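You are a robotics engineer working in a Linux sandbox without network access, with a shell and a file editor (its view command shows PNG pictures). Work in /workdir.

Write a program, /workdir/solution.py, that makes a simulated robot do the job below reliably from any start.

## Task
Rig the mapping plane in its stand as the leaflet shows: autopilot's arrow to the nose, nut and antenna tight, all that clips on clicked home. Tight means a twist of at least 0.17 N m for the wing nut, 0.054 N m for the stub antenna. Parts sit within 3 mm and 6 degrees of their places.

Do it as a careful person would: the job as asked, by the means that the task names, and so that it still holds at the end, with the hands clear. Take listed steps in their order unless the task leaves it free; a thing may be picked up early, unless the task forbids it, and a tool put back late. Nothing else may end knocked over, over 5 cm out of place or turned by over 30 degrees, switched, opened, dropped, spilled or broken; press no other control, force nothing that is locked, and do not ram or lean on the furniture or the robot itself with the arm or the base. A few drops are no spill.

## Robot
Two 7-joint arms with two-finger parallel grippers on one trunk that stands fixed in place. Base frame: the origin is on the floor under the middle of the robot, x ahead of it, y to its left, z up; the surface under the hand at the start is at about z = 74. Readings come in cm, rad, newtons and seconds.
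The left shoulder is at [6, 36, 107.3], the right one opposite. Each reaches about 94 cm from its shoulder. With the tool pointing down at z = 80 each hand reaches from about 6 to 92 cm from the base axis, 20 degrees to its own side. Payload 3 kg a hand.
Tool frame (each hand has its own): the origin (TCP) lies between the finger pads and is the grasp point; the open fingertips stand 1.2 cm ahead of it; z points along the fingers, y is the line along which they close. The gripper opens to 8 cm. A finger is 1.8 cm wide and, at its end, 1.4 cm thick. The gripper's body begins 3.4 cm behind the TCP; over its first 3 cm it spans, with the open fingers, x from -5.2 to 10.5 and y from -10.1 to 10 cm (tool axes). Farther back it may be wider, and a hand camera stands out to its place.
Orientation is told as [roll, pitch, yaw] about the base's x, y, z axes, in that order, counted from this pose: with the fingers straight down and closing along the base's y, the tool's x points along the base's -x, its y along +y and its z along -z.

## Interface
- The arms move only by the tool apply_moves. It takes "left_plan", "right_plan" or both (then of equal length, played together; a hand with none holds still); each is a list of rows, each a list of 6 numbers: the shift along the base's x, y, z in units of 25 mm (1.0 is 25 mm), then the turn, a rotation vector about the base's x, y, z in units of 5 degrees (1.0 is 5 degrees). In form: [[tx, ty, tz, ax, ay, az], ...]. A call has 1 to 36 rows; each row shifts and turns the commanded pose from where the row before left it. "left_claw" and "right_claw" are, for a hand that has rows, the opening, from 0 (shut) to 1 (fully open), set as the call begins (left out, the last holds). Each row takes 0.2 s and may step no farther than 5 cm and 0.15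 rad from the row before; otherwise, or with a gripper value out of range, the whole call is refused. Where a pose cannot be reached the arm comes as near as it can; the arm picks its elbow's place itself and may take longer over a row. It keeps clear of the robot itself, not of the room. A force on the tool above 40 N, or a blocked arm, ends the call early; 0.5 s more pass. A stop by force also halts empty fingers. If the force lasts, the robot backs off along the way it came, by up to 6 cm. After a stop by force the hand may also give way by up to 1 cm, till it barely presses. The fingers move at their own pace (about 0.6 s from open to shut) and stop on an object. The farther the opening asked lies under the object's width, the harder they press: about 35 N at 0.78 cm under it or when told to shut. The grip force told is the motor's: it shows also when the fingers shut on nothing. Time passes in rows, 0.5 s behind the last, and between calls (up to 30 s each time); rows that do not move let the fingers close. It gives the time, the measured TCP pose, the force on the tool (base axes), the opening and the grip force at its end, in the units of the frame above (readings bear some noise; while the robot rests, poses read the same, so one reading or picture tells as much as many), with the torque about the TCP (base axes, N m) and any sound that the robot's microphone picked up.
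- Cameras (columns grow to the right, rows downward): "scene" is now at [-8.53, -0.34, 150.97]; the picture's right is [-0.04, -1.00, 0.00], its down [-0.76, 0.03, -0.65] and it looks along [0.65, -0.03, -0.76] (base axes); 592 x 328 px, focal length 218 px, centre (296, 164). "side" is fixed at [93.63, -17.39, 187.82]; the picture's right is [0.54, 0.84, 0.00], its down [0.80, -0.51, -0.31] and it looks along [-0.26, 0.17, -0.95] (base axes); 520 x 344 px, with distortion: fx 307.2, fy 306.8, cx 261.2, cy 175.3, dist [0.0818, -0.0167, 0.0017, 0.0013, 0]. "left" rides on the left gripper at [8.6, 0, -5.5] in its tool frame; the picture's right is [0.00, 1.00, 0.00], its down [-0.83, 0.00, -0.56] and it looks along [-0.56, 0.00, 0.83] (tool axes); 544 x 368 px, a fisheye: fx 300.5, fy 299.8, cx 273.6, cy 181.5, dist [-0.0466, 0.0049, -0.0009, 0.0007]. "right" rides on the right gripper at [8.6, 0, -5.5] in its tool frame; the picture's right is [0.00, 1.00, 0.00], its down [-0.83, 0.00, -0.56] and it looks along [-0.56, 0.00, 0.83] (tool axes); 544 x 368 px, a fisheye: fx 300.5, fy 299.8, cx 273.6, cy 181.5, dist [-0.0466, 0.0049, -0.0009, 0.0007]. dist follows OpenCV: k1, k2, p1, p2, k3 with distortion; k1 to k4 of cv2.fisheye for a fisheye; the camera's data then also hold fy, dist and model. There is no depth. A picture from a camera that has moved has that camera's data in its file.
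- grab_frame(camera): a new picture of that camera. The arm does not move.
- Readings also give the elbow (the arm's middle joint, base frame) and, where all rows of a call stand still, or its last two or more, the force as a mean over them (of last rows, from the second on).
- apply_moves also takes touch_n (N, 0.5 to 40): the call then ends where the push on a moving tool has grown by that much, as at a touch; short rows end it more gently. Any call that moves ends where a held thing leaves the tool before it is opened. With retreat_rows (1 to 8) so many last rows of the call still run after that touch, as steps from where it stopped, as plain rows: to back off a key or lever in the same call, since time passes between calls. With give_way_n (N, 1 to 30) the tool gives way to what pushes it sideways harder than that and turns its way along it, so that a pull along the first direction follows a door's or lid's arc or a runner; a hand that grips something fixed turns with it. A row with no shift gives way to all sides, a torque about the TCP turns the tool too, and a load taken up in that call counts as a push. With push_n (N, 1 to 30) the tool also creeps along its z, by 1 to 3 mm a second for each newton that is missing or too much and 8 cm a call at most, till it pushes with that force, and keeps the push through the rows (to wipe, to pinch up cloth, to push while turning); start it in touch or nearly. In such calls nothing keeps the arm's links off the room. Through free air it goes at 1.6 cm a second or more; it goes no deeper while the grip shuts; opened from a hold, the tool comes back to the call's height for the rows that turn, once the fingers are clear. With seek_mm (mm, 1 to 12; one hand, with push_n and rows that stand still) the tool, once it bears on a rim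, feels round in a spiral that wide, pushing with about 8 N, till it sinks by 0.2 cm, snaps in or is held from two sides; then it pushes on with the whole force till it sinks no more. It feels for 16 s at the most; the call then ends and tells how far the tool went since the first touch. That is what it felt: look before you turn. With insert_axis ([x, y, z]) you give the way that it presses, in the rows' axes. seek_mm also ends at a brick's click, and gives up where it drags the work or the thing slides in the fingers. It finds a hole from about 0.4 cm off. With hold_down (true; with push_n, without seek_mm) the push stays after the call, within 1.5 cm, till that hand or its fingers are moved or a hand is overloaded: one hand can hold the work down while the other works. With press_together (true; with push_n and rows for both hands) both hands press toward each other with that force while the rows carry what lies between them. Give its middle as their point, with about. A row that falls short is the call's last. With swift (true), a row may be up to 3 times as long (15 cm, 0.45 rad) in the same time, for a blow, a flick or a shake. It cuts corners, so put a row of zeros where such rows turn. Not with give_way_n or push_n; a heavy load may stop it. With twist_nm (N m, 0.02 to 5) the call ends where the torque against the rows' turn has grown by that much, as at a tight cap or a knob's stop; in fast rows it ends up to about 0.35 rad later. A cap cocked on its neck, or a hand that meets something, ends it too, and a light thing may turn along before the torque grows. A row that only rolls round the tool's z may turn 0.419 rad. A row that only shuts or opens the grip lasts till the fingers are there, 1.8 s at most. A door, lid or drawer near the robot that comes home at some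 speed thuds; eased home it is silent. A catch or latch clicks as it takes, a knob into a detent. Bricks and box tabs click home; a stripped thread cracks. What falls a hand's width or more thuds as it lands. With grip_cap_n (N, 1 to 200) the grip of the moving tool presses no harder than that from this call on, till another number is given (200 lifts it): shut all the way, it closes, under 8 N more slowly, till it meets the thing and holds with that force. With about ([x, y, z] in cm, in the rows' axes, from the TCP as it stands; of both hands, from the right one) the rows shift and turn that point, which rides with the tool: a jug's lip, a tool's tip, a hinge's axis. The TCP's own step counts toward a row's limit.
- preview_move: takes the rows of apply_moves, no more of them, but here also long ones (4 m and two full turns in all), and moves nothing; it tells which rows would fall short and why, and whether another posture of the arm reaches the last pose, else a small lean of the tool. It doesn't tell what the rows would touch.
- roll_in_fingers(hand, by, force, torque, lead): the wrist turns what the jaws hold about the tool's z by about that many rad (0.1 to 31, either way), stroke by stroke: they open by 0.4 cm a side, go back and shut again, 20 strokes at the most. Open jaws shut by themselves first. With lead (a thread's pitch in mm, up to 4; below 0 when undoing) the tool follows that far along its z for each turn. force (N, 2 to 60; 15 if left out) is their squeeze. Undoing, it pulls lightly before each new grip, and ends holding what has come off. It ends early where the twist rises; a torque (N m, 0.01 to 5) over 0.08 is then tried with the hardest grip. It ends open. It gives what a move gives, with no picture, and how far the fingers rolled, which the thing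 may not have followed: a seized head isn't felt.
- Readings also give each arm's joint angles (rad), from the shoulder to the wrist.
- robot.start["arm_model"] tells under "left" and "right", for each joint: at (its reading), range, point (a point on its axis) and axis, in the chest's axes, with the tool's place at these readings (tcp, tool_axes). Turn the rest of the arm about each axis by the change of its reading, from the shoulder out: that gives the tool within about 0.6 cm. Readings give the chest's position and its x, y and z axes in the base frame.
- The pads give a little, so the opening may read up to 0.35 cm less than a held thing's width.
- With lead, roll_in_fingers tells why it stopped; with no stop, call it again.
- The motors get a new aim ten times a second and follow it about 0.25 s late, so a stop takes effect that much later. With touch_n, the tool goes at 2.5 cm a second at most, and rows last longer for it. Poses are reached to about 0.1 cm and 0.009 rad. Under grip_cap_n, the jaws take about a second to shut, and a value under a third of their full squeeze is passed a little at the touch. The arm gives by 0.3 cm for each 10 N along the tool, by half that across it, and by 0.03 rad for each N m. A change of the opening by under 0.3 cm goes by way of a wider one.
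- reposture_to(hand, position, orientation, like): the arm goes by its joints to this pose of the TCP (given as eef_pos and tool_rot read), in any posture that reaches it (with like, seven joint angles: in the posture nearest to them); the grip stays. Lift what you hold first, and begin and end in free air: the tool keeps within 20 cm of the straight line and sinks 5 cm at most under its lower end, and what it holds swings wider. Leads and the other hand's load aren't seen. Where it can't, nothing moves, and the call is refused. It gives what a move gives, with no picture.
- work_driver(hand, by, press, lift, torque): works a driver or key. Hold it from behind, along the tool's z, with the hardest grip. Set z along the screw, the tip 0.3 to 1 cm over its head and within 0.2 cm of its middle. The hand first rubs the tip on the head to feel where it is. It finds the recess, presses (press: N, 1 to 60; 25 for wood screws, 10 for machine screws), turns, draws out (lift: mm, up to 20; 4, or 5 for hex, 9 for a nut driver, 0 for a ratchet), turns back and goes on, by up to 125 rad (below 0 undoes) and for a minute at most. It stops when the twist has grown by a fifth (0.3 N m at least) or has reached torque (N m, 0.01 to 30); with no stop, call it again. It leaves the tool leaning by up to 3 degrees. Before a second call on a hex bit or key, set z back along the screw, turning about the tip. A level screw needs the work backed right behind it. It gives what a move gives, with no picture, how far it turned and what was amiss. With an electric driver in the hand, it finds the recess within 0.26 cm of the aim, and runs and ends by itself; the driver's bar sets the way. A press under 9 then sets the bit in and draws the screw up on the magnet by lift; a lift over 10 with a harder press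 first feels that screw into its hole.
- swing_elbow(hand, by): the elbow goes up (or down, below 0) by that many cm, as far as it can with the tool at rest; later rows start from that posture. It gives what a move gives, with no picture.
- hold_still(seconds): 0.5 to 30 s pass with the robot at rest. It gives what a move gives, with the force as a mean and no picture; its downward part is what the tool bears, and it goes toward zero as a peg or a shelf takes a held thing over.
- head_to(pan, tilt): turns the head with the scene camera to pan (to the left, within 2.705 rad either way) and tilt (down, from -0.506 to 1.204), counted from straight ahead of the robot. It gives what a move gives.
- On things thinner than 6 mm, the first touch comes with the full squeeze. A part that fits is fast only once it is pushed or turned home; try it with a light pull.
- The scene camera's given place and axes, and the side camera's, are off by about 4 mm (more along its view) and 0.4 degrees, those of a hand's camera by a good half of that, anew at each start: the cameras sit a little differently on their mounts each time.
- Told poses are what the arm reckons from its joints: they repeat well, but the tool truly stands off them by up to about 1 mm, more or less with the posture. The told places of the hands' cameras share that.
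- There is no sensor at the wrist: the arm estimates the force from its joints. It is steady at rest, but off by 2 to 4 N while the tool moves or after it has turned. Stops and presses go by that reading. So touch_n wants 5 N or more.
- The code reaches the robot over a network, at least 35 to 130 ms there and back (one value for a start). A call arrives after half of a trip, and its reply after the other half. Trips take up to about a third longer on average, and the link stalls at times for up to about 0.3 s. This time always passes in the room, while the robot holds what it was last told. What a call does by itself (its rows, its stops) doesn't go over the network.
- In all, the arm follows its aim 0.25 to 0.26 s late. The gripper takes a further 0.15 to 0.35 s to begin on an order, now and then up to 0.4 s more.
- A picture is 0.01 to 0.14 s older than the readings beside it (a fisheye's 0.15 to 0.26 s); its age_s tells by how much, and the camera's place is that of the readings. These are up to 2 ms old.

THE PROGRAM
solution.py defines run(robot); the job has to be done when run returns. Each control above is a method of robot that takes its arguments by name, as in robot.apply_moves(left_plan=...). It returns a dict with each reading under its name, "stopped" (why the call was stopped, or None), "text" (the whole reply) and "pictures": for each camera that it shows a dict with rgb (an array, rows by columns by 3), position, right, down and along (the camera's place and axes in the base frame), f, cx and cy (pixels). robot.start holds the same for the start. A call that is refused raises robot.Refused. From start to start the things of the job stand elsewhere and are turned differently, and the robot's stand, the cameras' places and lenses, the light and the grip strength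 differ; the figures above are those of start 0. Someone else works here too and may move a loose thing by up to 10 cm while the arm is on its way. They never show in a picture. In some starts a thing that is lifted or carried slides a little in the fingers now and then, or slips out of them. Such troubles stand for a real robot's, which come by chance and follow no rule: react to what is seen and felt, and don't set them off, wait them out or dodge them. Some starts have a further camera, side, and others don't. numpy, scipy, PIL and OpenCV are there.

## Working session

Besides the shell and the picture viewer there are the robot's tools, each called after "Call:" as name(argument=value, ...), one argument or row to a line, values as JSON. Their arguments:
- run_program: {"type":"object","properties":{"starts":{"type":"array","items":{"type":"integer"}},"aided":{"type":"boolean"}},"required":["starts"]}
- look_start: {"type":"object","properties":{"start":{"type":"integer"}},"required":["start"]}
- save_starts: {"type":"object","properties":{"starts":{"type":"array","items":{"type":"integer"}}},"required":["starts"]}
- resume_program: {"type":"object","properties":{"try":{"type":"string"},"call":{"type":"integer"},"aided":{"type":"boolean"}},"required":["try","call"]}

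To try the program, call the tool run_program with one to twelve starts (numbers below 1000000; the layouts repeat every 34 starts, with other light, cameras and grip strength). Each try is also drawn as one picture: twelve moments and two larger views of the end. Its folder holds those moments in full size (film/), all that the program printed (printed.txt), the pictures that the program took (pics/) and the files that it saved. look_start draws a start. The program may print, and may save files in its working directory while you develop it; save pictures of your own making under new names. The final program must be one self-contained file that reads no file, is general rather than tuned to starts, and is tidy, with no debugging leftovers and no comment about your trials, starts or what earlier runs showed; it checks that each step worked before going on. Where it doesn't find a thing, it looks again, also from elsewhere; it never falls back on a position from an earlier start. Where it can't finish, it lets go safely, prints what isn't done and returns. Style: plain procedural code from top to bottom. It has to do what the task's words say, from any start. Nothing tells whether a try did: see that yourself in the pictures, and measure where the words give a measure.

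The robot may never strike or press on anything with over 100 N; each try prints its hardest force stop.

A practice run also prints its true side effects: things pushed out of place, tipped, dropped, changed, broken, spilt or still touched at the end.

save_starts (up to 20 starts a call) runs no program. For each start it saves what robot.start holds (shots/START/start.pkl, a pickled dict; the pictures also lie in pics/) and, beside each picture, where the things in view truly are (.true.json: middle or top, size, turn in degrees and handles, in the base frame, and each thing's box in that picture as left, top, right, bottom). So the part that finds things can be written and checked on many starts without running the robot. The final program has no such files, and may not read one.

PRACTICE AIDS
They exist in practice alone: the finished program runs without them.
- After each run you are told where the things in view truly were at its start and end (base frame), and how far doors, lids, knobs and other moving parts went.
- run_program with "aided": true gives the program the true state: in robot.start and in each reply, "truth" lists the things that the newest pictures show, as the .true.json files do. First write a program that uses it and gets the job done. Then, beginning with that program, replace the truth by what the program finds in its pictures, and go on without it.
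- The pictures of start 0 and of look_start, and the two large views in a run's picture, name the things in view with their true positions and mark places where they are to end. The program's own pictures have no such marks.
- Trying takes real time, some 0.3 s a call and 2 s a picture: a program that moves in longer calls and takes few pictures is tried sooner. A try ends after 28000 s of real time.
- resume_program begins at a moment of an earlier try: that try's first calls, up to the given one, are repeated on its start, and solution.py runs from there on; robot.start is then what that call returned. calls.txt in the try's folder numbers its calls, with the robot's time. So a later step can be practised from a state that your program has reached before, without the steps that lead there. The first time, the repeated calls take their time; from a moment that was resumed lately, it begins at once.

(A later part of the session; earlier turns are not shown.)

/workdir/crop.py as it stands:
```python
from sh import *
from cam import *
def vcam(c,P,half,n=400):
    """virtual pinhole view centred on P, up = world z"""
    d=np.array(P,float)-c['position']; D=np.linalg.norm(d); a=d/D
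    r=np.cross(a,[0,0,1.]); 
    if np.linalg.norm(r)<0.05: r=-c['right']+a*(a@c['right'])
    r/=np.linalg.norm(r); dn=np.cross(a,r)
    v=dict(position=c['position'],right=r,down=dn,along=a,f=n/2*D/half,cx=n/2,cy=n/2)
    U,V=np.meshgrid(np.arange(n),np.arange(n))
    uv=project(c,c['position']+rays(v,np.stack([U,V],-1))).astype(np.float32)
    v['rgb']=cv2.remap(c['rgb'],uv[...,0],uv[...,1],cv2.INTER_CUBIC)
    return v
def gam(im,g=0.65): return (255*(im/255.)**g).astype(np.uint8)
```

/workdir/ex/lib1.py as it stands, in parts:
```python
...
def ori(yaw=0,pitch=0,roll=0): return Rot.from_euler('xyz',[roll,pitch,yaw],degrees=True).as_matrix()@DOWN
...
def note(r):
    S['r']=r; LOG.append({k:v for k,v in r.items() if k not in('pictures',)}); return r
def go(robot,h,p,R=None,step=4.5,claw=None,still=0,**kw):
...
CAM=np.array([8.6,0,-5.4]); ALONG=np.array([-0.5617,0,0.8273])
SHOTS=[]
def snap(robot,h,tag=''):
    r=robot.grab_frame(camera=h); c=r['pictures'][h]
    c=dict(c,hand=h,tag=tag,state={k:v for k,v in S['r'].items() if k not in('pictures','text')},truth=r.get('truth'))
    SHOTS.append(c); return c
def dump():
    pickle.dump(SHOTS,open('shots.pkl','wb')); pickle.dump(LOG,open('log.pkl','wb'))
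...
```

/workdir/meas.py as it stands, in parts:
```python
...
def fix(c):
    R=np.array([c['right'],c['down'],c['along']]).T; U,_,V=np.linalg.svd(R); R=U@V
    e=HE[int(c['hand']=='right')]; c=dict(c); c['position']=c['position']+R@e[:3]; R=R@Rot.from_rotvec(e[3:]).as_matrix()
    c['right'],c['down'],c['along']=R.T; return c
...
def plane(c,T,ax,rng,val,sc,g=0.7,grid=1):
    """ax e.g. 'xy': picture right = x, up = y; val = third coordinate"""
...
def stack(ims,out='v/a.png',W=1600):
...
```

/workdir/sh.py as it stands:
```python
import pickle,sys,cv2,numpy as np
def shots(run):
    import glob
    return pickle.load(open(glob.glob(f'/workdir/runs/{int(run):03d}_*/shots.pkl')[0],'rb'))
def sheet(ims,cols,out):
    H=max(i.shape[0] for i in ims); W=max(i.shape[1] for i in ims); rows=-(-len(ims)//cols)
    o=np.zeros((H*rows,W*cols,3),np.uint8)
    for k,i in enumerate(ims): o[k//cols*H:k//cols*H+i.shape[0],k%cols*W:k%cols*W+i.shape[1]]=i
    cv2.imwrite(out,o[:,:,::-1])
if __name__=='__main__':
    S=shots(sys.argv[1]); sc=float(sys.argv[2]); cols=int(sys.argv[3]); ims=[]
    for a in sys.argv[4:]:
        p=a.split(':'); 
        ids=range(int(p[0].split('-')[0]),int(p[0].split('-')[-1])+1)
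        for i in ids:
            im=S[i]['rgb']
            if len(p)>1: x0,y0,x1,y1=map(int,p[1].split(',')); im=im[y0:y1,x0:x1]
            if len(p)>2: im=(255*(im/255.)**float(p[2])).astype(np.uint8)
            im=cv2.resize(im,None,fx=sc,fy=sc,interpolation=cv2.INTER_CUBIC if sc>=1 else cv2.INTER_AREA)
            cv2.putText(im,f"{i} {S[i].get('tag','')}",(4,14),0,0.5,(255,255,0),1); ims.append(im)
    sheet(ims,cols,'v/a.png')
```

View /workdir/v/a.png

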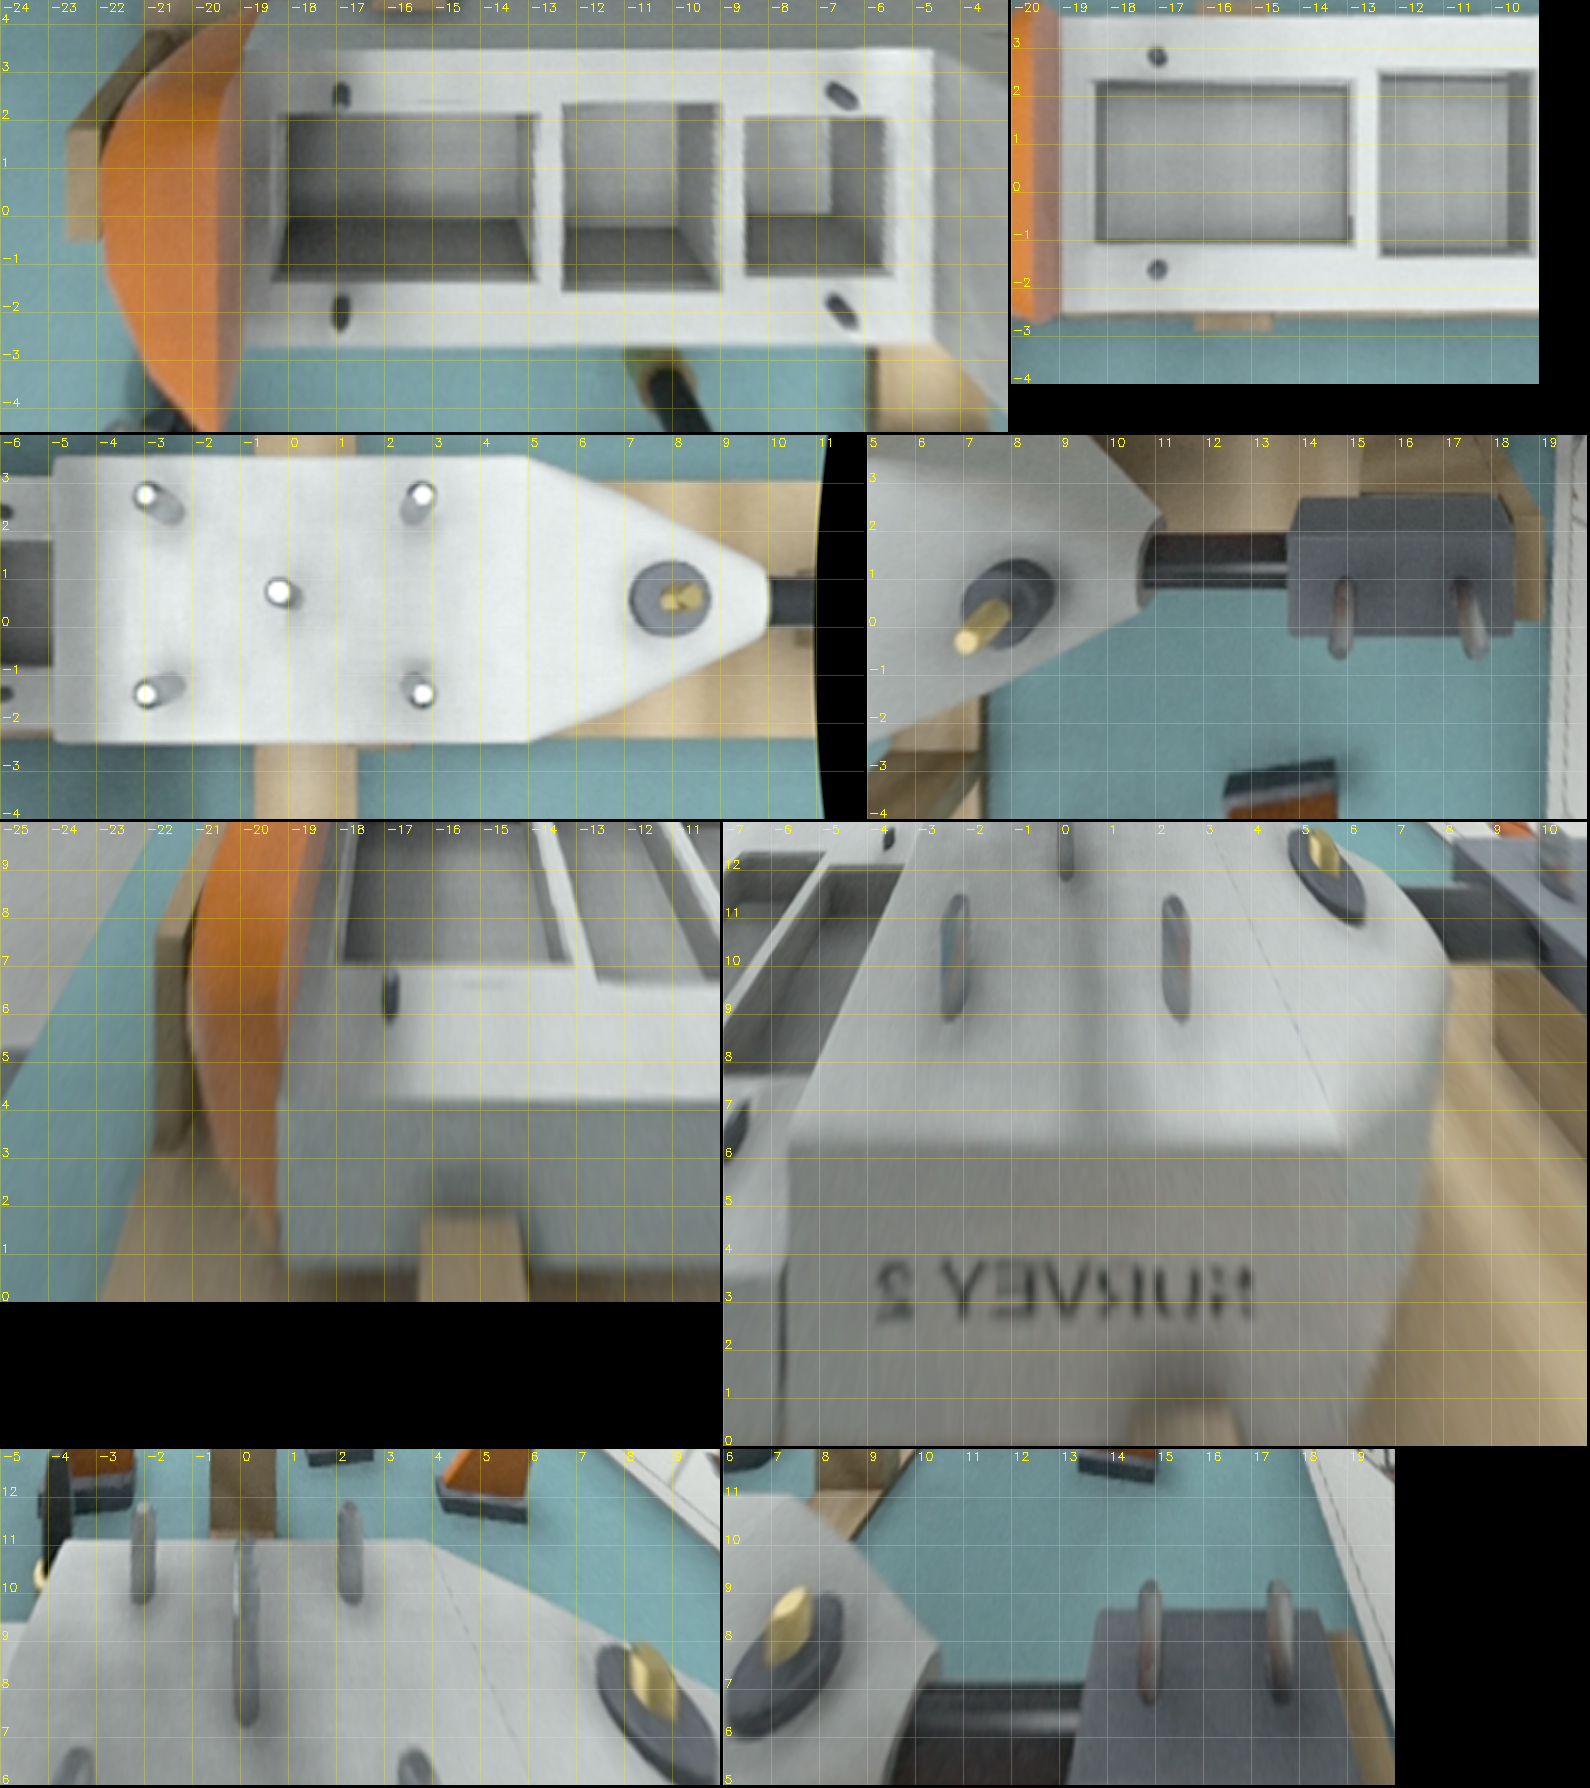

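```bash
cd /workdir; python3 -c "
from meas import *
np.set_printoptions(precision=2,suppress=True)
S=[fix(c) for c in shots(4)]
def t(*a): print(tri(*[(S[(y//368)*3+x//544],(x%544,y%368)) for x,y in a]))
t((62,524),(901,1034),(1362,1036),(183,1402));t((126,598),(977,1002),(1445,1010),(257,1385))
t((892,1035),(1354,1037),(174,1403));t((909,1033),(1370,1035),(192,1401));t((970,1005),(1437,1012),(249,1386));t((985,1000),(1452,1008),(265,1384))
ix=[43,44,45,46,47,48,58,59,61]
def t(*a): print(tri(*[(S[ix[(y//368)*3+x//544]],(x%544,y%368)) for x,y in a]))
t((259,486),(757,581),(1446,540),(280,272));t((262,618),(906,532),(1274,533));t((264,890),(861,925));t((304,1000),(726,962))
"
```

```text
(array([67.82, -4.87, 79.57]), [0.9, 1.3, 0.4, 0.5])
(array([74.55, -1.87, 79.25]), [2.0, 1.6, 1.2, 1.7])
(array([67.01, -5.01, 79.6 ]), [1.0, 1.8, 0.8])
(array([68.57, -5.12, 79.31]), [1.3, 0.3, 1.4])
(array([73.96, -2.4 , 79.08]), [0.8, 0.8, 0.5])
(array([75.23, -1.8 , 79.24]), [1.2, 0.7, 1.0])
(array([69.8 , 50.41, 77.33]), [0.9, 3.0, 3.8, 0.8])
(array([76.93, 50.34, 77.03]), [2.3, 1.9, 1.8])
(array([ 53.18, -41.76,  76.96]), [1.9, 1.8])
(array([ 59.94, -39.61,  77.35]), [1.4, 1.5])
```

```bash
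cd /workdir; cat > ex/e3.py <<'E'
def grip(robot,h,w,**kw):
    r=note(robot.apply_moves(**{h+'_plan':[[0]*6]*2,h+'_claw':w/8},**kw)); print('grip',w,r[h+'_gripper_width'],r[h+'_grip_force'],r[h+'_force'],r['clock'])
def show(robot,h,tag,yaws=(0,90),dz=1,far=0):
    o='right' if h=='left' else 'left'; s=SG[h]; P=np.array([52,s*(10+far),104.])
    for y in yaws:
        go(robot,h,P+[0,s*(5 if y==0 else 0),0],ori(-s*y),still=2); snap(robot,o,tag)
    go(robot,h,P+[0,s*1,0],ori(-s*90,-55),still=2); snap(robot,o,tag)
    go(robot,h,P+[0,s*10,0],ori(-s*45))
def viewer(robot,o):
    s=-SG[o]; R=ori(s*90,-56); c=np.array([52,-s*9,102.5]); go(robot,o,c-R@CAM,R)
def fetch(robot,h,tag,p,yaw,w,**kw):
    p=np.array(p,float)
    go(robot,h,[p[0],p[1],92],ori(yaw),claw=w/8); go(robot,h,p+[0,0,3],still=2); snap(robot,h,tag+' pre')
    go(robot,h,p,ori(yaw),step=1,touch_n=10); grip(robot,h,0)
    go(robot,h,[p[0],p[1],94],ori(yaw),step=2,still=3); snap(robot,h,tag+' held')
    show(robot,h,tag,**kw)
    go(robot,h,[p[0],p[1],94],ori(yaw),still=2); snap(robot,h,tag+' held2'); go(robot,h,p+[0,0,1.5],ori(yaw),step=3); go(robot,h,p,ori(yaw),step=1,touch_n=8); grip(robot,h,w)
    go(robot,h,[p[0],p[1],92],ori(yaw))
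def run(robot):
    S['r']=robot.start
    h='left'
    go(robot,h,[50,30,100],ori(-30))
    for i in range(5):
        r=note(robot.hold_still(seconds=0.5)); print('still',r['left_eef_pos'],r['left_tool_rot'],r['left_force'],r['clock'],r['left_joint angles'])
        c=snap(robot,h,'still'); print('   ',c['position'],c['along'],c['right'])
    del SHOTS[:]
    go(robot,h,[40,20,77],ori(0),claw=0); 
    r=go(robot,h,[40,20,74],ori(0),step=0.15,touch_n=6); print(r['text'])
    snap(robot,h,'touch')
    go(robot,h,[45,25,100],ori(0))
    viewer(robot,'right')
    show(robot,h,'shut'); grip(robot,h,8); show(robot,h,'open')
    for y in (0,-90,-180):
        go(robot,h,[52,30,94],ori(y),still=2); snap(robot,'right','hand')
    fetch(robot,h,'gps',[42,36.6,75.4],35,4.5,yaws=(90,))
    fetch(robot,h,'nut',[77,30.2,75.4],0,4,yaws=())
    fetch(robot,h,'servo',[70.4,32.7,76.2],-57,3,yaws=(0,90))
    fetch(robot,h,'cam',[47.4,30.6,76.8],-39,5,yaws=())
    fetch(robot,h,'hatch',[72.7,22.3,75.8],-5,7.5)
    go(robot,'right',[50,-30,104],ori(45)); viewer(robot,'left'); h='right'
    fetch(robot,h,'fin',[52.9,-2.67,80.8],-7,2.5)
    fetch(robot,h,'winglet',[67.5,-5,78.8],176,2.5)
    fetch(robot,h,'pod',[45.7,-18.6,76.4],-50,4.5)
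    fetch(robot,h,'wing',[59.94,-39.61,77.9],-72,4.5,yaws=(0,),far=10)
    dump()
E
cat ex/lib1.py ex/e3.py > solution.py
```

```text
(no output)
```

Call:
run_program(
  starts=[0],
)

```text
start 0: the program ran to its end; ended at 305 s after 207 calls; force stops 3, the hardest at 40 N; side effects: none; picture: runs/005_start0/film.png
truly, at the start (base frame, cm): plane battery middle [50.7, 21.3, 75.7], turned -116.0 degrees; mapping camera middle [47.4, 30.6, 75.7], turned -39.0 degrees; autopilot middle [38.3, 31.4, 75.6], turned 179.0 degrees; red-banded wing middle [55.5, -41.6, 75.9], turned -162.0 degrees; wing servo middle [63.1, 43.6, 75.4], turned 111.0 degrees; green-banded wing middle [71.9, 51.0, 76.2], turned -1.0 degrees; wing servo middle [70.4, 32.7, 75.4], turned -147.0 degrees; wing clamp middle [81.4, 44.6, 74.4], turned -145.0 degrees; tailplane middle [87.2, -25.7, 74.4], turned 38.0 degrees; bay hatch middle [72.7, 22.3, 75.6], turned -95.0 degrees; gps puck middle [42.0, 36.6, 74.7], turned 3.0 degrees; wing nut middle [77.0, 30.2, 74.8], turned -60.0 degrees; tail fin middle [52.3, -2.6, 78.1], turned -97.0 degrees; stub antenna middle [52.4, 1.3, 77.0], turned 23.0 degrees; motor pod middle [40.0, -2.9, 75.7], turned 35.0 degrees; motor pod middle [45.7, -18.6, 75.7], turned -140.0 degrees
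truly, at the end (base frame, cm): plane battery middle [50.7, 21.3, 75.7], turned -116.0 degrees; mapping camera middle [47.5, 30.6, 75.7], turned -39.0 degrees; autopilot middle [38.3, 31.4, 75.6], turned 179.0 degrees; red-banded wing middle [55.3, -41.6, 75.9], turned -162.0 degrees; wing servo middle [63.1, 43.6, 75.4], turned 111.0 degrees; green-banded wing middle [71.9, 51.0, 76.2], turned -1.0 degrees; wing servo middle [70.4, 32.8, 75.4], turned -147.0 degrees; wing clamp middle [81.4, 44.6, 74.4], turned -145.0 degrees; tailplane middle [87.2, -25.7, 74.4], turned 38.0 degrees; bay hatch middle [74.5, 20.6, 75.6], turned -95.0 degrees; gps puck middle [42.0, 36.6, 74.7], turned 3.0 degrees; wing nut middle [77.0, 30.1, 74.8], turned -60.0 degrees; tail fin middle [52.3, -2.6, 78.1], turned -97.0 degrees; stub antenna middle [52.4, 1.3, 77.0], turned 23.0 degrees; motor pod middle [40.0, -2.9, 75.7], turned 35.0 degrees; motor pod middle [45.3, -18.1, 75.6], turned -140.0 degrees
.003 -0.007] F [0.2, -0.2, -0.3] w 2.26 t 270.2 q [-0.79 -0.35  1.25  2.57  0.49  0.74  0.94] rt 4.3
right go [ 45.7 -18.6  77.9] err [ 0.   -0.04 -0.03] [ 0.003 -0.004  0.002] F [-0.2, 1.2, -0.4] w 2.26 t 272.0 q [-1.83 -0.5   2.41  2.51  0.97  0.4   0.59] rt 2.3
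right go [ 45.7 -18.6  76.4] err [ 0.02 -0.02  0.07] [ 0.002  0.006 -0.   ] F [0.3, -1.2, 0.0] w 2.26 t 273.2 q [-1.89 -0.54  2.48  2.49  1.    0.39  0.57] rt 1.6
grip 4.5 4.46 0.1 [0.1, -1.4, 0.4] 274.5
right go [ 45.7 -18.6  92. ] err [-0.02  0.01 -0.02] [-0.    -0.003  0.002] F [-0.1, -1.0, -1.7] w 4.46 t 276.1 q [-0.84 -0.26  1.3   2.6   0.41  0.65  0.99] rt 1.2
right go [ 59.94 -39.61  92.  ] err [ 0.01  0.03 -0.12] [0.004 0.003 0.005] F [0.0, 0.1, 0.6] w 4.46 t 278.1 q [-2.14 -0.42  2.06  2.22  0.53  0.79  0.82] rt 2.2
right go [ 59.94 -39.61  80.9 ] err [0.03 0.02 0.06] [-0.003 -0.001 -0.008] F [-0.9, -1.4, 1.5] w 4.46 t 279.6 q [-2.37 -0.64  2.35  2.19  0.8   0.64  0.65] rt 1.3
right go [ 59.94 -39.61  77.9 ] err [-0.01 -0.08 -0.01] [0.001 0.003 0.004] F [0.5, 0.0, -1.2] w 4.46 t 281.5 q [-2.4  -0.72  2.39  2.16  0.9   0.61  0.58] rt 1.4
grip 0 2.17 34.9 [0.1, -0.3, -1.1] 283.0
right go [ 59.94 -39.61  94.  ] err [0.03 0.01 0.01] [0.002 0.001 0.004] F [1.1, 1.1, -1.5] w 2.17 t 286.0 q [-2.06 -0.4   1.97  2.21  0.51  0.84  0.83] rt 3.8
right go [ 52. -25. 104.] err [-0.07 -0.05  0.05] [ 0.002 -0.009 -0.004] F [3.0, 0.1, -4.0] w 2.17 t 288.8 q [-1.72  0.46  2.03  2.35 -0.48  1.04  0.6 ] rt 3.3
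right go [ 52. -21. 104.] err [0.01 0.1  0.04] [ 0.002 -0.002 -0.   ] F [4.1, 0.9, -3.6] w 2.17 t 292.7 q [-1.53  1.45  1.66  2.46 -0.7   0.82 -0.94] rt 5.3
right go [ 52. -30. 104.] err [ 0.05 -0.09  0.02] [-0.004  0.006 -0.001] F [3.2, 0.7, -4.7] w 2.17 t 295.2 q [-1.68  0.67  1.93  2.34 -0.68  1.18 -0.14] rt 3.5
right go [ 59.94 -39.61  94.  ] err [ 0.07  0.1  -0.03] [-0.001 -0.003  0.004] F [1.3, 0.9, -1.3] w 2.17 t 299.2 q [-1.11  0.32  1.06  2.22 -0.4   0.8   1.47] rt 5.6
right go [ 59.94 -39.61  79.4 ] err [0.07 0.   0.01] [-0.002 -0.001 -0.003] F [0.3, -0.1, -0.2] w 2.17 t 300.9 q [-0.83  0.64  0.7   2.18 -0.78  0.58  1.72] rt 1.9
right go [ 59.94 -39.61  77.9 ] err [-0.01  0.02  0.04] [0.    0.    0.004] F [0.6, 0.6, -0.1] w 2.17 t 302.1 q [-0.8   0.67  0.67  2.17 -0.81  0.56  1.74] rt 1.3
grip 4.5 4.49 0.0 [0.8, 0.0, 0.5] 303.5
right go [ 59.94 -39.61  92.  ] err [-0.11  0.03 -0.05] [-0.003  0.001 -0.001] F [1.0, 0.1, -1.6] w 4.49 t 304.8 q [-1.08  0.37  1.03  2.23 -0.47  0.77  1.52] rt 1.3
```

```bash
cd /workdir; head -20 runs/005_start0/printed.txt | cut -c1-200; grep -n -A1 -E "STOP" runs/005_start0/printed.txt | cut -c1-300;  grep "^grip" runs/005_start0/printed.txt | tr '\n' ';'; python3 -c "
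from sh import *
print([(i,s['tag']) for i,s in enumerate(shots(5))])"; python3 sh.py 5 1 3 0-8
```

```text
left go [ 50  30 100] err [ 0.   -0.01  0.01] [ 0.001 -0.003 -0.001] F [-0.4, -0.7, 2.9] w 8.0 t 1.4 q [ 0.14 -0.22  0.    2.51  0.    0.84 -0.39] rt 1.2
still [50.01, 30.0, 100.03] [0.0, 0.002, -0.525] [0.5, 0.0, 3.3] 2.4 [0.136, -0.213, 0.0, 2.506, 0.0, 0.85, -0.389]
    [ 42.63  34.26 105.43] [ 0.4853 -0.2817 -0.8276] [ 5.013e-01  8.653e-01 -5.000e-04]
still [50.01, 30.0, 100.03] [0.0, 0.0, -0.525] [0.7, 0.3, 3.7] 3.5 [0.136, -0.213, 0.0, 2.506, 0.0, 0.85, -0.389]
    [ 42.63  34.26 105.43] [ 0.4854 -0.2817 -0.8276] [ 5.013e-01  8.653e-01 -5.000e-04]
still [50.01, 30.0, 100.04] [0.0, 0.0, -0.525] [1.0, 0.1, 3.7] 4.7 [0.136, -0.213, 0.0, 2.506, 0.0, 0.85, -0.389]
    [ 42.63  34.26 105.43] [ 0.4854 -0.2817 -0.8276] [ 5.013e-01  8.653e-01 -5.000e-04]
still [50.01, 30.0, 100.03] [0.0, 0.0, -0.525] [1.4, -0.1, 3.4] 5.8 [0.136, -0.213, 0.0, 2.506, 0.0, 0.85, -0.389]
    [ 42.63  34.26 105.43] [ 0.4854 -0.2817 -0.8276] [ 5.013e-01  8.653e-01 -5.000e-04]
still [50.01, 30.0, 100.03] [0.0, 0.0, -0.525] [1.1, -0.4, 3.1] 6.9 [0.136, -0.213, 0.0, 2.506, 0.0, 0.85, -0.389]
    [ 42.63  34.26 105.43] [ 0.4854 -0.2817 -0.8276] [ 5.013e-01  8.653e-01 -5.000e-04]
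STOP stopped in row 7 (left hand): the force on the tool passed its limit at 40 N (the readings are from after the stop); the commanded pose is now the measured one
left go [40 20 77] err [0.81 0.68 2.03] [-0.008 -0.002 -0.044] F [2.6, -0.1, 4.8] w 0.0 t 9.1 q [ 0.27  0.22  0.11  2.76 -0.11  0.15  0.45] rt 1.9
STOP stopped in row 4 (left hand): the force on the tool changed by as much as was asked; the commanded pose now lies on the row's line, as far along as the tool got
left go [40 20 74] err [0.72 0.62 4.93] [-0.016 -0.009 -0.04 ] F [-2.5, -1.7, 3.5] w 0.0 t 10.4 q [ 0.27  0.23  0.12  2.77 -0.11  0.14  0.45] rt 1.4
clock: 10.4
left_eef_pos: [40.72, 20.62, 78.93]
left_tool_rot: [-0.016, -0.009, -0.04]
left_force: [-2.5, -1.7, 3.5]
left_wrist_torque: [-0.19, -0.31, -0.04]
12:STOP stopped in row 7 (left hand): the force on the tool passed its limit at 40 N (the readings are from after the stop); the commanded pose is now the measured one
13-left go [40 20 77] err [0.81 0.68 2.03] [-0.008 -0.002 -0.044] F [2.6, -0.1, 4.8] w 0.0 t 9.1 q [ 0.27  0.22  0.11  2.76 -0.11  0.15  0.45] rt 1.9
14:STOP stopped in row 4 (left hand): the force on the tool changed by as much as was asked; the commanded pose now lies on the row's line, as far along as the tool got
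15-left go [40 20 74] err [0.72 0.62 4.93] [-0.016 -0.009 -0.04 ] F [-2.5, -1.7, 3.5] w 0.0 t 10.4 q [ 0.27  0.23  0.12  2.77 -0.11  0.14  0.45] rt 1.4
--
63:STOP stopped in row 2 (left hand): the force on the tool changed by as much as was asked; the commanded pose now lies on the row's line, as far along as the tool got
64-left go [42.  36.6 75.4] err [ 0.04  0.05 -0.01] [0.002 0.001 0.   ] F [0.8, -0.5, 2.5] w 3.09 t 77.1 q [-0.62  0.4   0.37  2.68 -1.07  0.16  1.4 ] rt 2.4
--
107:STOP stopped in row 3 (left hand): the force on the tool changed by as much as was asked; the commanded pose now lies on the row's line, as far along as the tool got
108-left go [72.7 22.3 75.8] err [ 0.06 -0.2   1.79] [-0.007  0.003  0.001] F [1.7, -1.7, 0.8] w 7.47 t 165.6 q [-0.35  0.98  0.65  1.6  -0.74  0.83  0.52] rt 1.5
--
117:STOP stopped in row 1 (left hand): the force on the tool changed by as much as was asked; the commanded pose now lies on the row's line, as far along as the tool got
118-left go [72.7 22.3 75.8] err [0.1  0.   1.84] [-0.002  0.002  0.   ] F [-0.8, 0.3, 1.5] w 0.0 t 185.8 q [-2.27 -1.07  2.32  1.58  0.93  0.93 -0.38] rt 1.3
--
123:STOP stopped in row 7 (right hand): the force on the tool passed its limit at 40 N (the readings are from after the stop); the commanded pose is now the measured one
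124-right go [52.9  -2.67 92.  ] err [-0.36 -2.28  0.98] [-0.007  0.006  0.068] F [-1.4, -0.8, 0.6] w 2.53 t 196.4 q [ 0.44  0.23  0.16  2.16 -0.05  0.76  0.68] rt 2.4
--
133:STOP stopped in row 7 (right hand): the force on the tool passed its limit at 40 N (the readings are from after the stop); the commanded pose is now the measured one
134-right go [52.9  -2.67 94.  ] err [-0.18 -4.06  2.13] [-0.007  0.005  0.201] F [-0.4, -0.8, -2.4] w 0.6 t 212.3 q [ 0.24  0.16  0.33  2.17 -0.08  0.82  0.54] rt 2.3
--
150:STOP stopped in row 2 (right hand): the force on the tool changed by as much as was asked; the commanded pose now lies on the row's line, as far along as the tool got
151-right go [67.5 -5.  78.8] err [0.08 0.08 1.96] [-0.    -0.001 -0.006] F [0.6, 0.7, 0.4] w 0.0 t 239.0 q [-0.2   1.03  0.85  1.56 -0.89  0.97 -2.13] rt 1.2
grip 8 8.0 0.1 [-0.1, -1.8, 2.2] 27.0;grip 0 3.09 34.8 [1.6, 1.0, -2.0] 58.0;grip 4.5 4.49 0.2 [0.7, -0.2, 2.9] 78.5;grip 0 2.43 34.2 [-0.6, 1.6, 0.1] 89.6;grip 4 4.04 0.1 [1.2, -0.1, 2.0] 105.7;grip 0 1.12 34.8 [0.9, -2.7, 0.2] 114.0;grip 3 3.03 0.1 [-0.2, 2.4, -1.6] 134.3;grip 0 2.95 34.7 [-1.8, -1.0, -2.0] 143.0;grip 5 4.96 0.0 [-0.2, -3.2, -0.6] 157.6;grip 0 0.0 27.9 [2.7, -2.0, 1.5] 167.2;grip 7.5 7.53 0.2 [-0.5, -0.2, 1.3] 187.3;grip 0 0.0 24.8 [-1.2, -0.8, -1.7] 199.4;grip 2.5 2.5 0.0 [-0.3, 0.2, -0.1] 215.7;grip 0 0.0 27.2 [0.2, 0.1, 0.0] 220.2;grip 2.5 2.5 0.0 [0.4, 0.7, -1.5] 240.5;grip 0 2.26 34.3 [-0.3, 0.7, -0.1] 253.0;grip 4.5 4.46 0.1 [0.1, -1.4, 0.4] 274.5;grip 0 2.17 34.9 [0.1, -0.3, -1.1] 283.0;grip 4.5 4.49 0.0 [0.8, 0.0, 0.5] 303.5;[(0, 'touch'), (1, 'shut'), (2, 'shut'), (3, 'shut'), (4, 'open'), (5, 'open'), (6, 'open'), (7, 'hand'), (8, 'hand'), (9, 'hand'), (10, 'gps pre'), (11, 'gps held'), (12, 'gps'), (13, 'gps'), (14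, 'gps held2'), (15, 'nut pre'), (16, 'nut held'), (17, 'nut'), (18, 'nut held2'), (19, 'servo pre'), (20, 'servo held'), (21, 'servo'), (22, 'servo'), (23, 'servo'), (24, 'servo held2'), (25, 'cam pre'), (26, 'cam held'), (27, 'cam'), (28, 'cam held2'), (29, 'hatch pre'), (30, 'hatch held'), (31, 'hatch'), (32, 'hatch'), (33, 'hatch'), (34, 'hatch held2'), (35, 'fin pre'), (36, 'fin held'), (37, 'fin'), (38, 'fin'), (39, 'fin'), (40, 'fin held2'), (41, 'winglet pre'), (42, 'winglet held'), (43, 'winglet'), (44, 'winglet'), (45, 'winglet'), (46, 'winglet held2'), (47, 'pod pre'), (48, 'pod held'), (49, 'pod'), (50, 'pod'), (51, 'pod'), (52, 'pod held2'), (53, 'wing pre'), (54, 'wing held'), (55, 'wing'), (56, 'wing'), (57, 'wing held2')]
```

View /workdir/v/a.png

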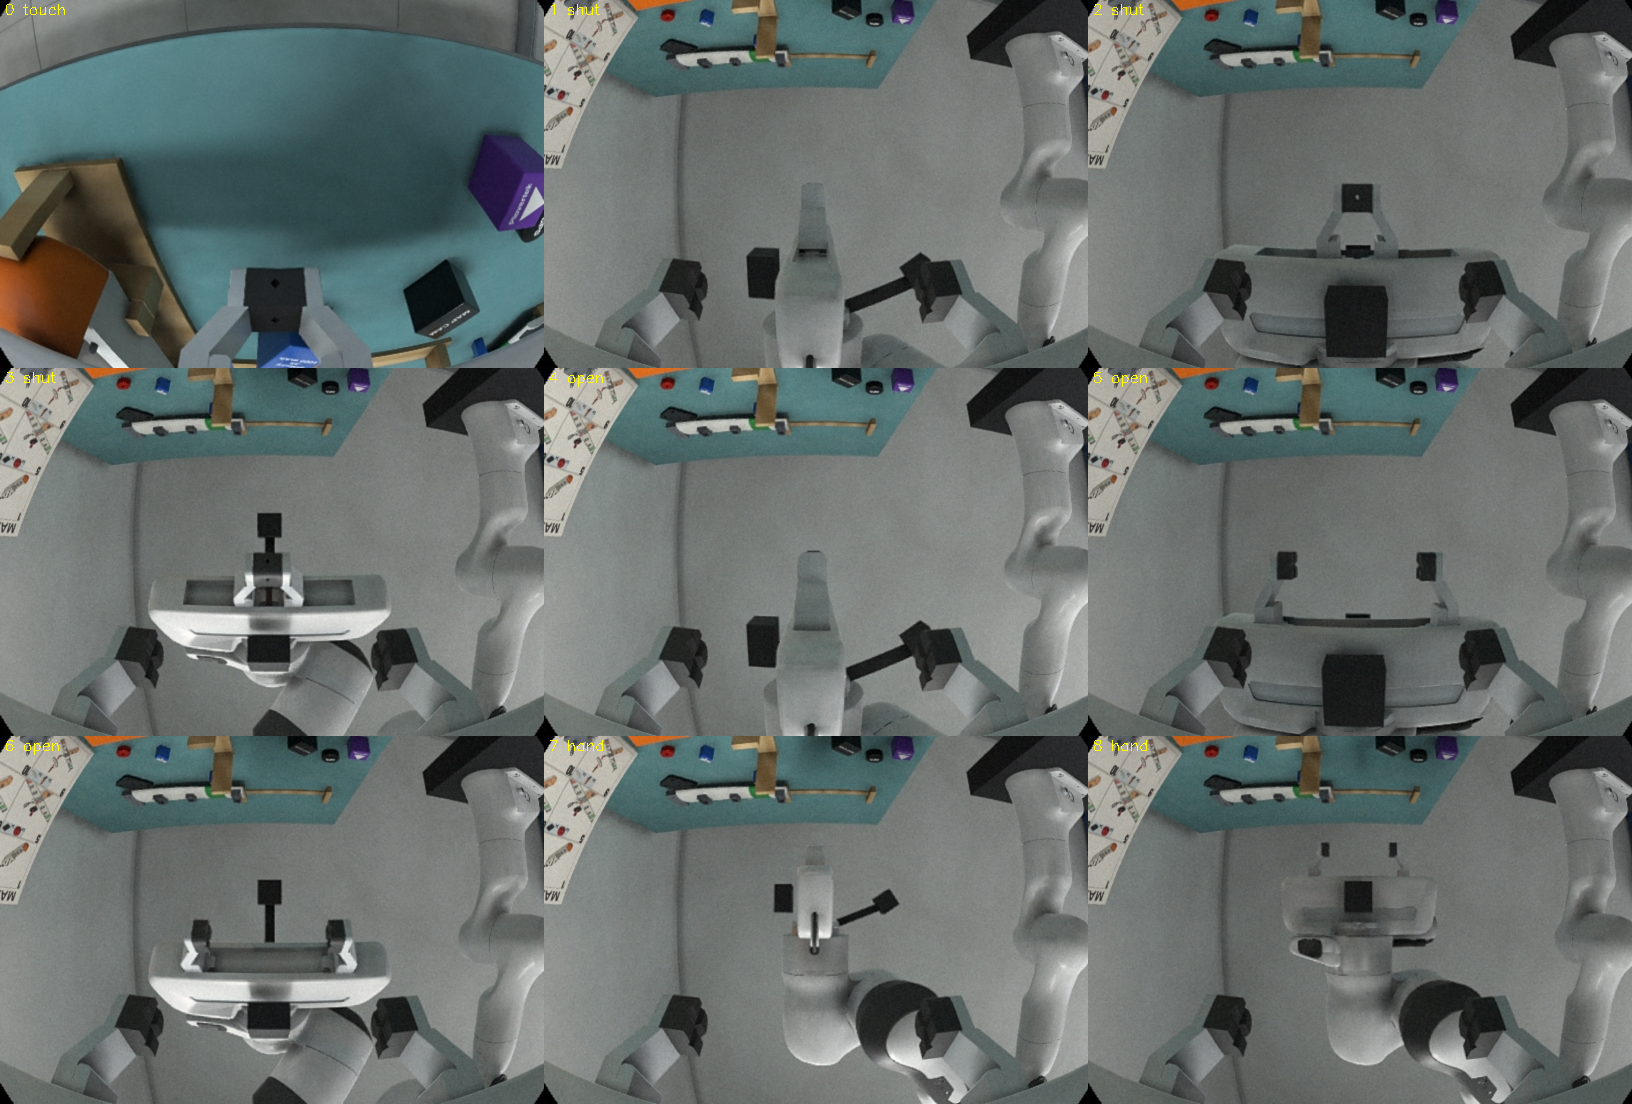

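```bash
cd /workdir; cat >> meas.py <<'E'
def tool(c,h):
    T=np.eye(4); T[:3,:3]=Rot.from_euler('xyz',c['state'][h+'_tool_rot']).as_matrix()@np.diag([-1.,1,-1]); T[:3,3]=c['state'][h+'_eef_pos']; return T
E
python3 -c "
from meas import *
S=[fix(c) for c in shots(5)]
F=np.diag([-1.,1,-1,1])
oth=lambda c:'left' if c['hand']=='right' else 'right'
ims=[plane(S[i],tool(S[i],'left')@F,a,r,v,sc) for i,a,r,v,sc in [(4,'xz',[-12,7,-2,12],-3,28),(5,'yz',[-12,12,-2,10],0.9,42),(7,'xz',[-24,8,-2,32],0,12),(8,'yz',[-16,16,-2,32],0,12),(2,'yz',[-4,4,-2,5],0.9,55)]]
ims+=[gam(vcam(S[i],tool(S[i],oth(S[i]))[:3,3],h,260)['rgb'],.55) for i,h in [(12,3),(13,3),(17,3),(21,3),(27,4),(23,3),(55,15)]]
ims+=[plane(S[i],tool(S[i],'right')@F,a,r,v,sc,.5) for i,a,r,v,sc in [(49,'xz',[-6,6,-3.5,2],0,50),(50,'yz',[-6,6,-3.5,2],0,50)]]
ims+=[gam(vcam(S[i],tool(S[i],oth(S[i]))[:3,3],h,330)['rgb'],.55) for i,h in [(51,7),(56,16)]]
ims+=[cv2.resize(S[i]['rgb'],None,fx=.7,fy=.7,interpolation=cv2.INTER_AREA) for i in (29,48,54,57,16,26)]
stack(ims)
"
```

```text
(no output)
```

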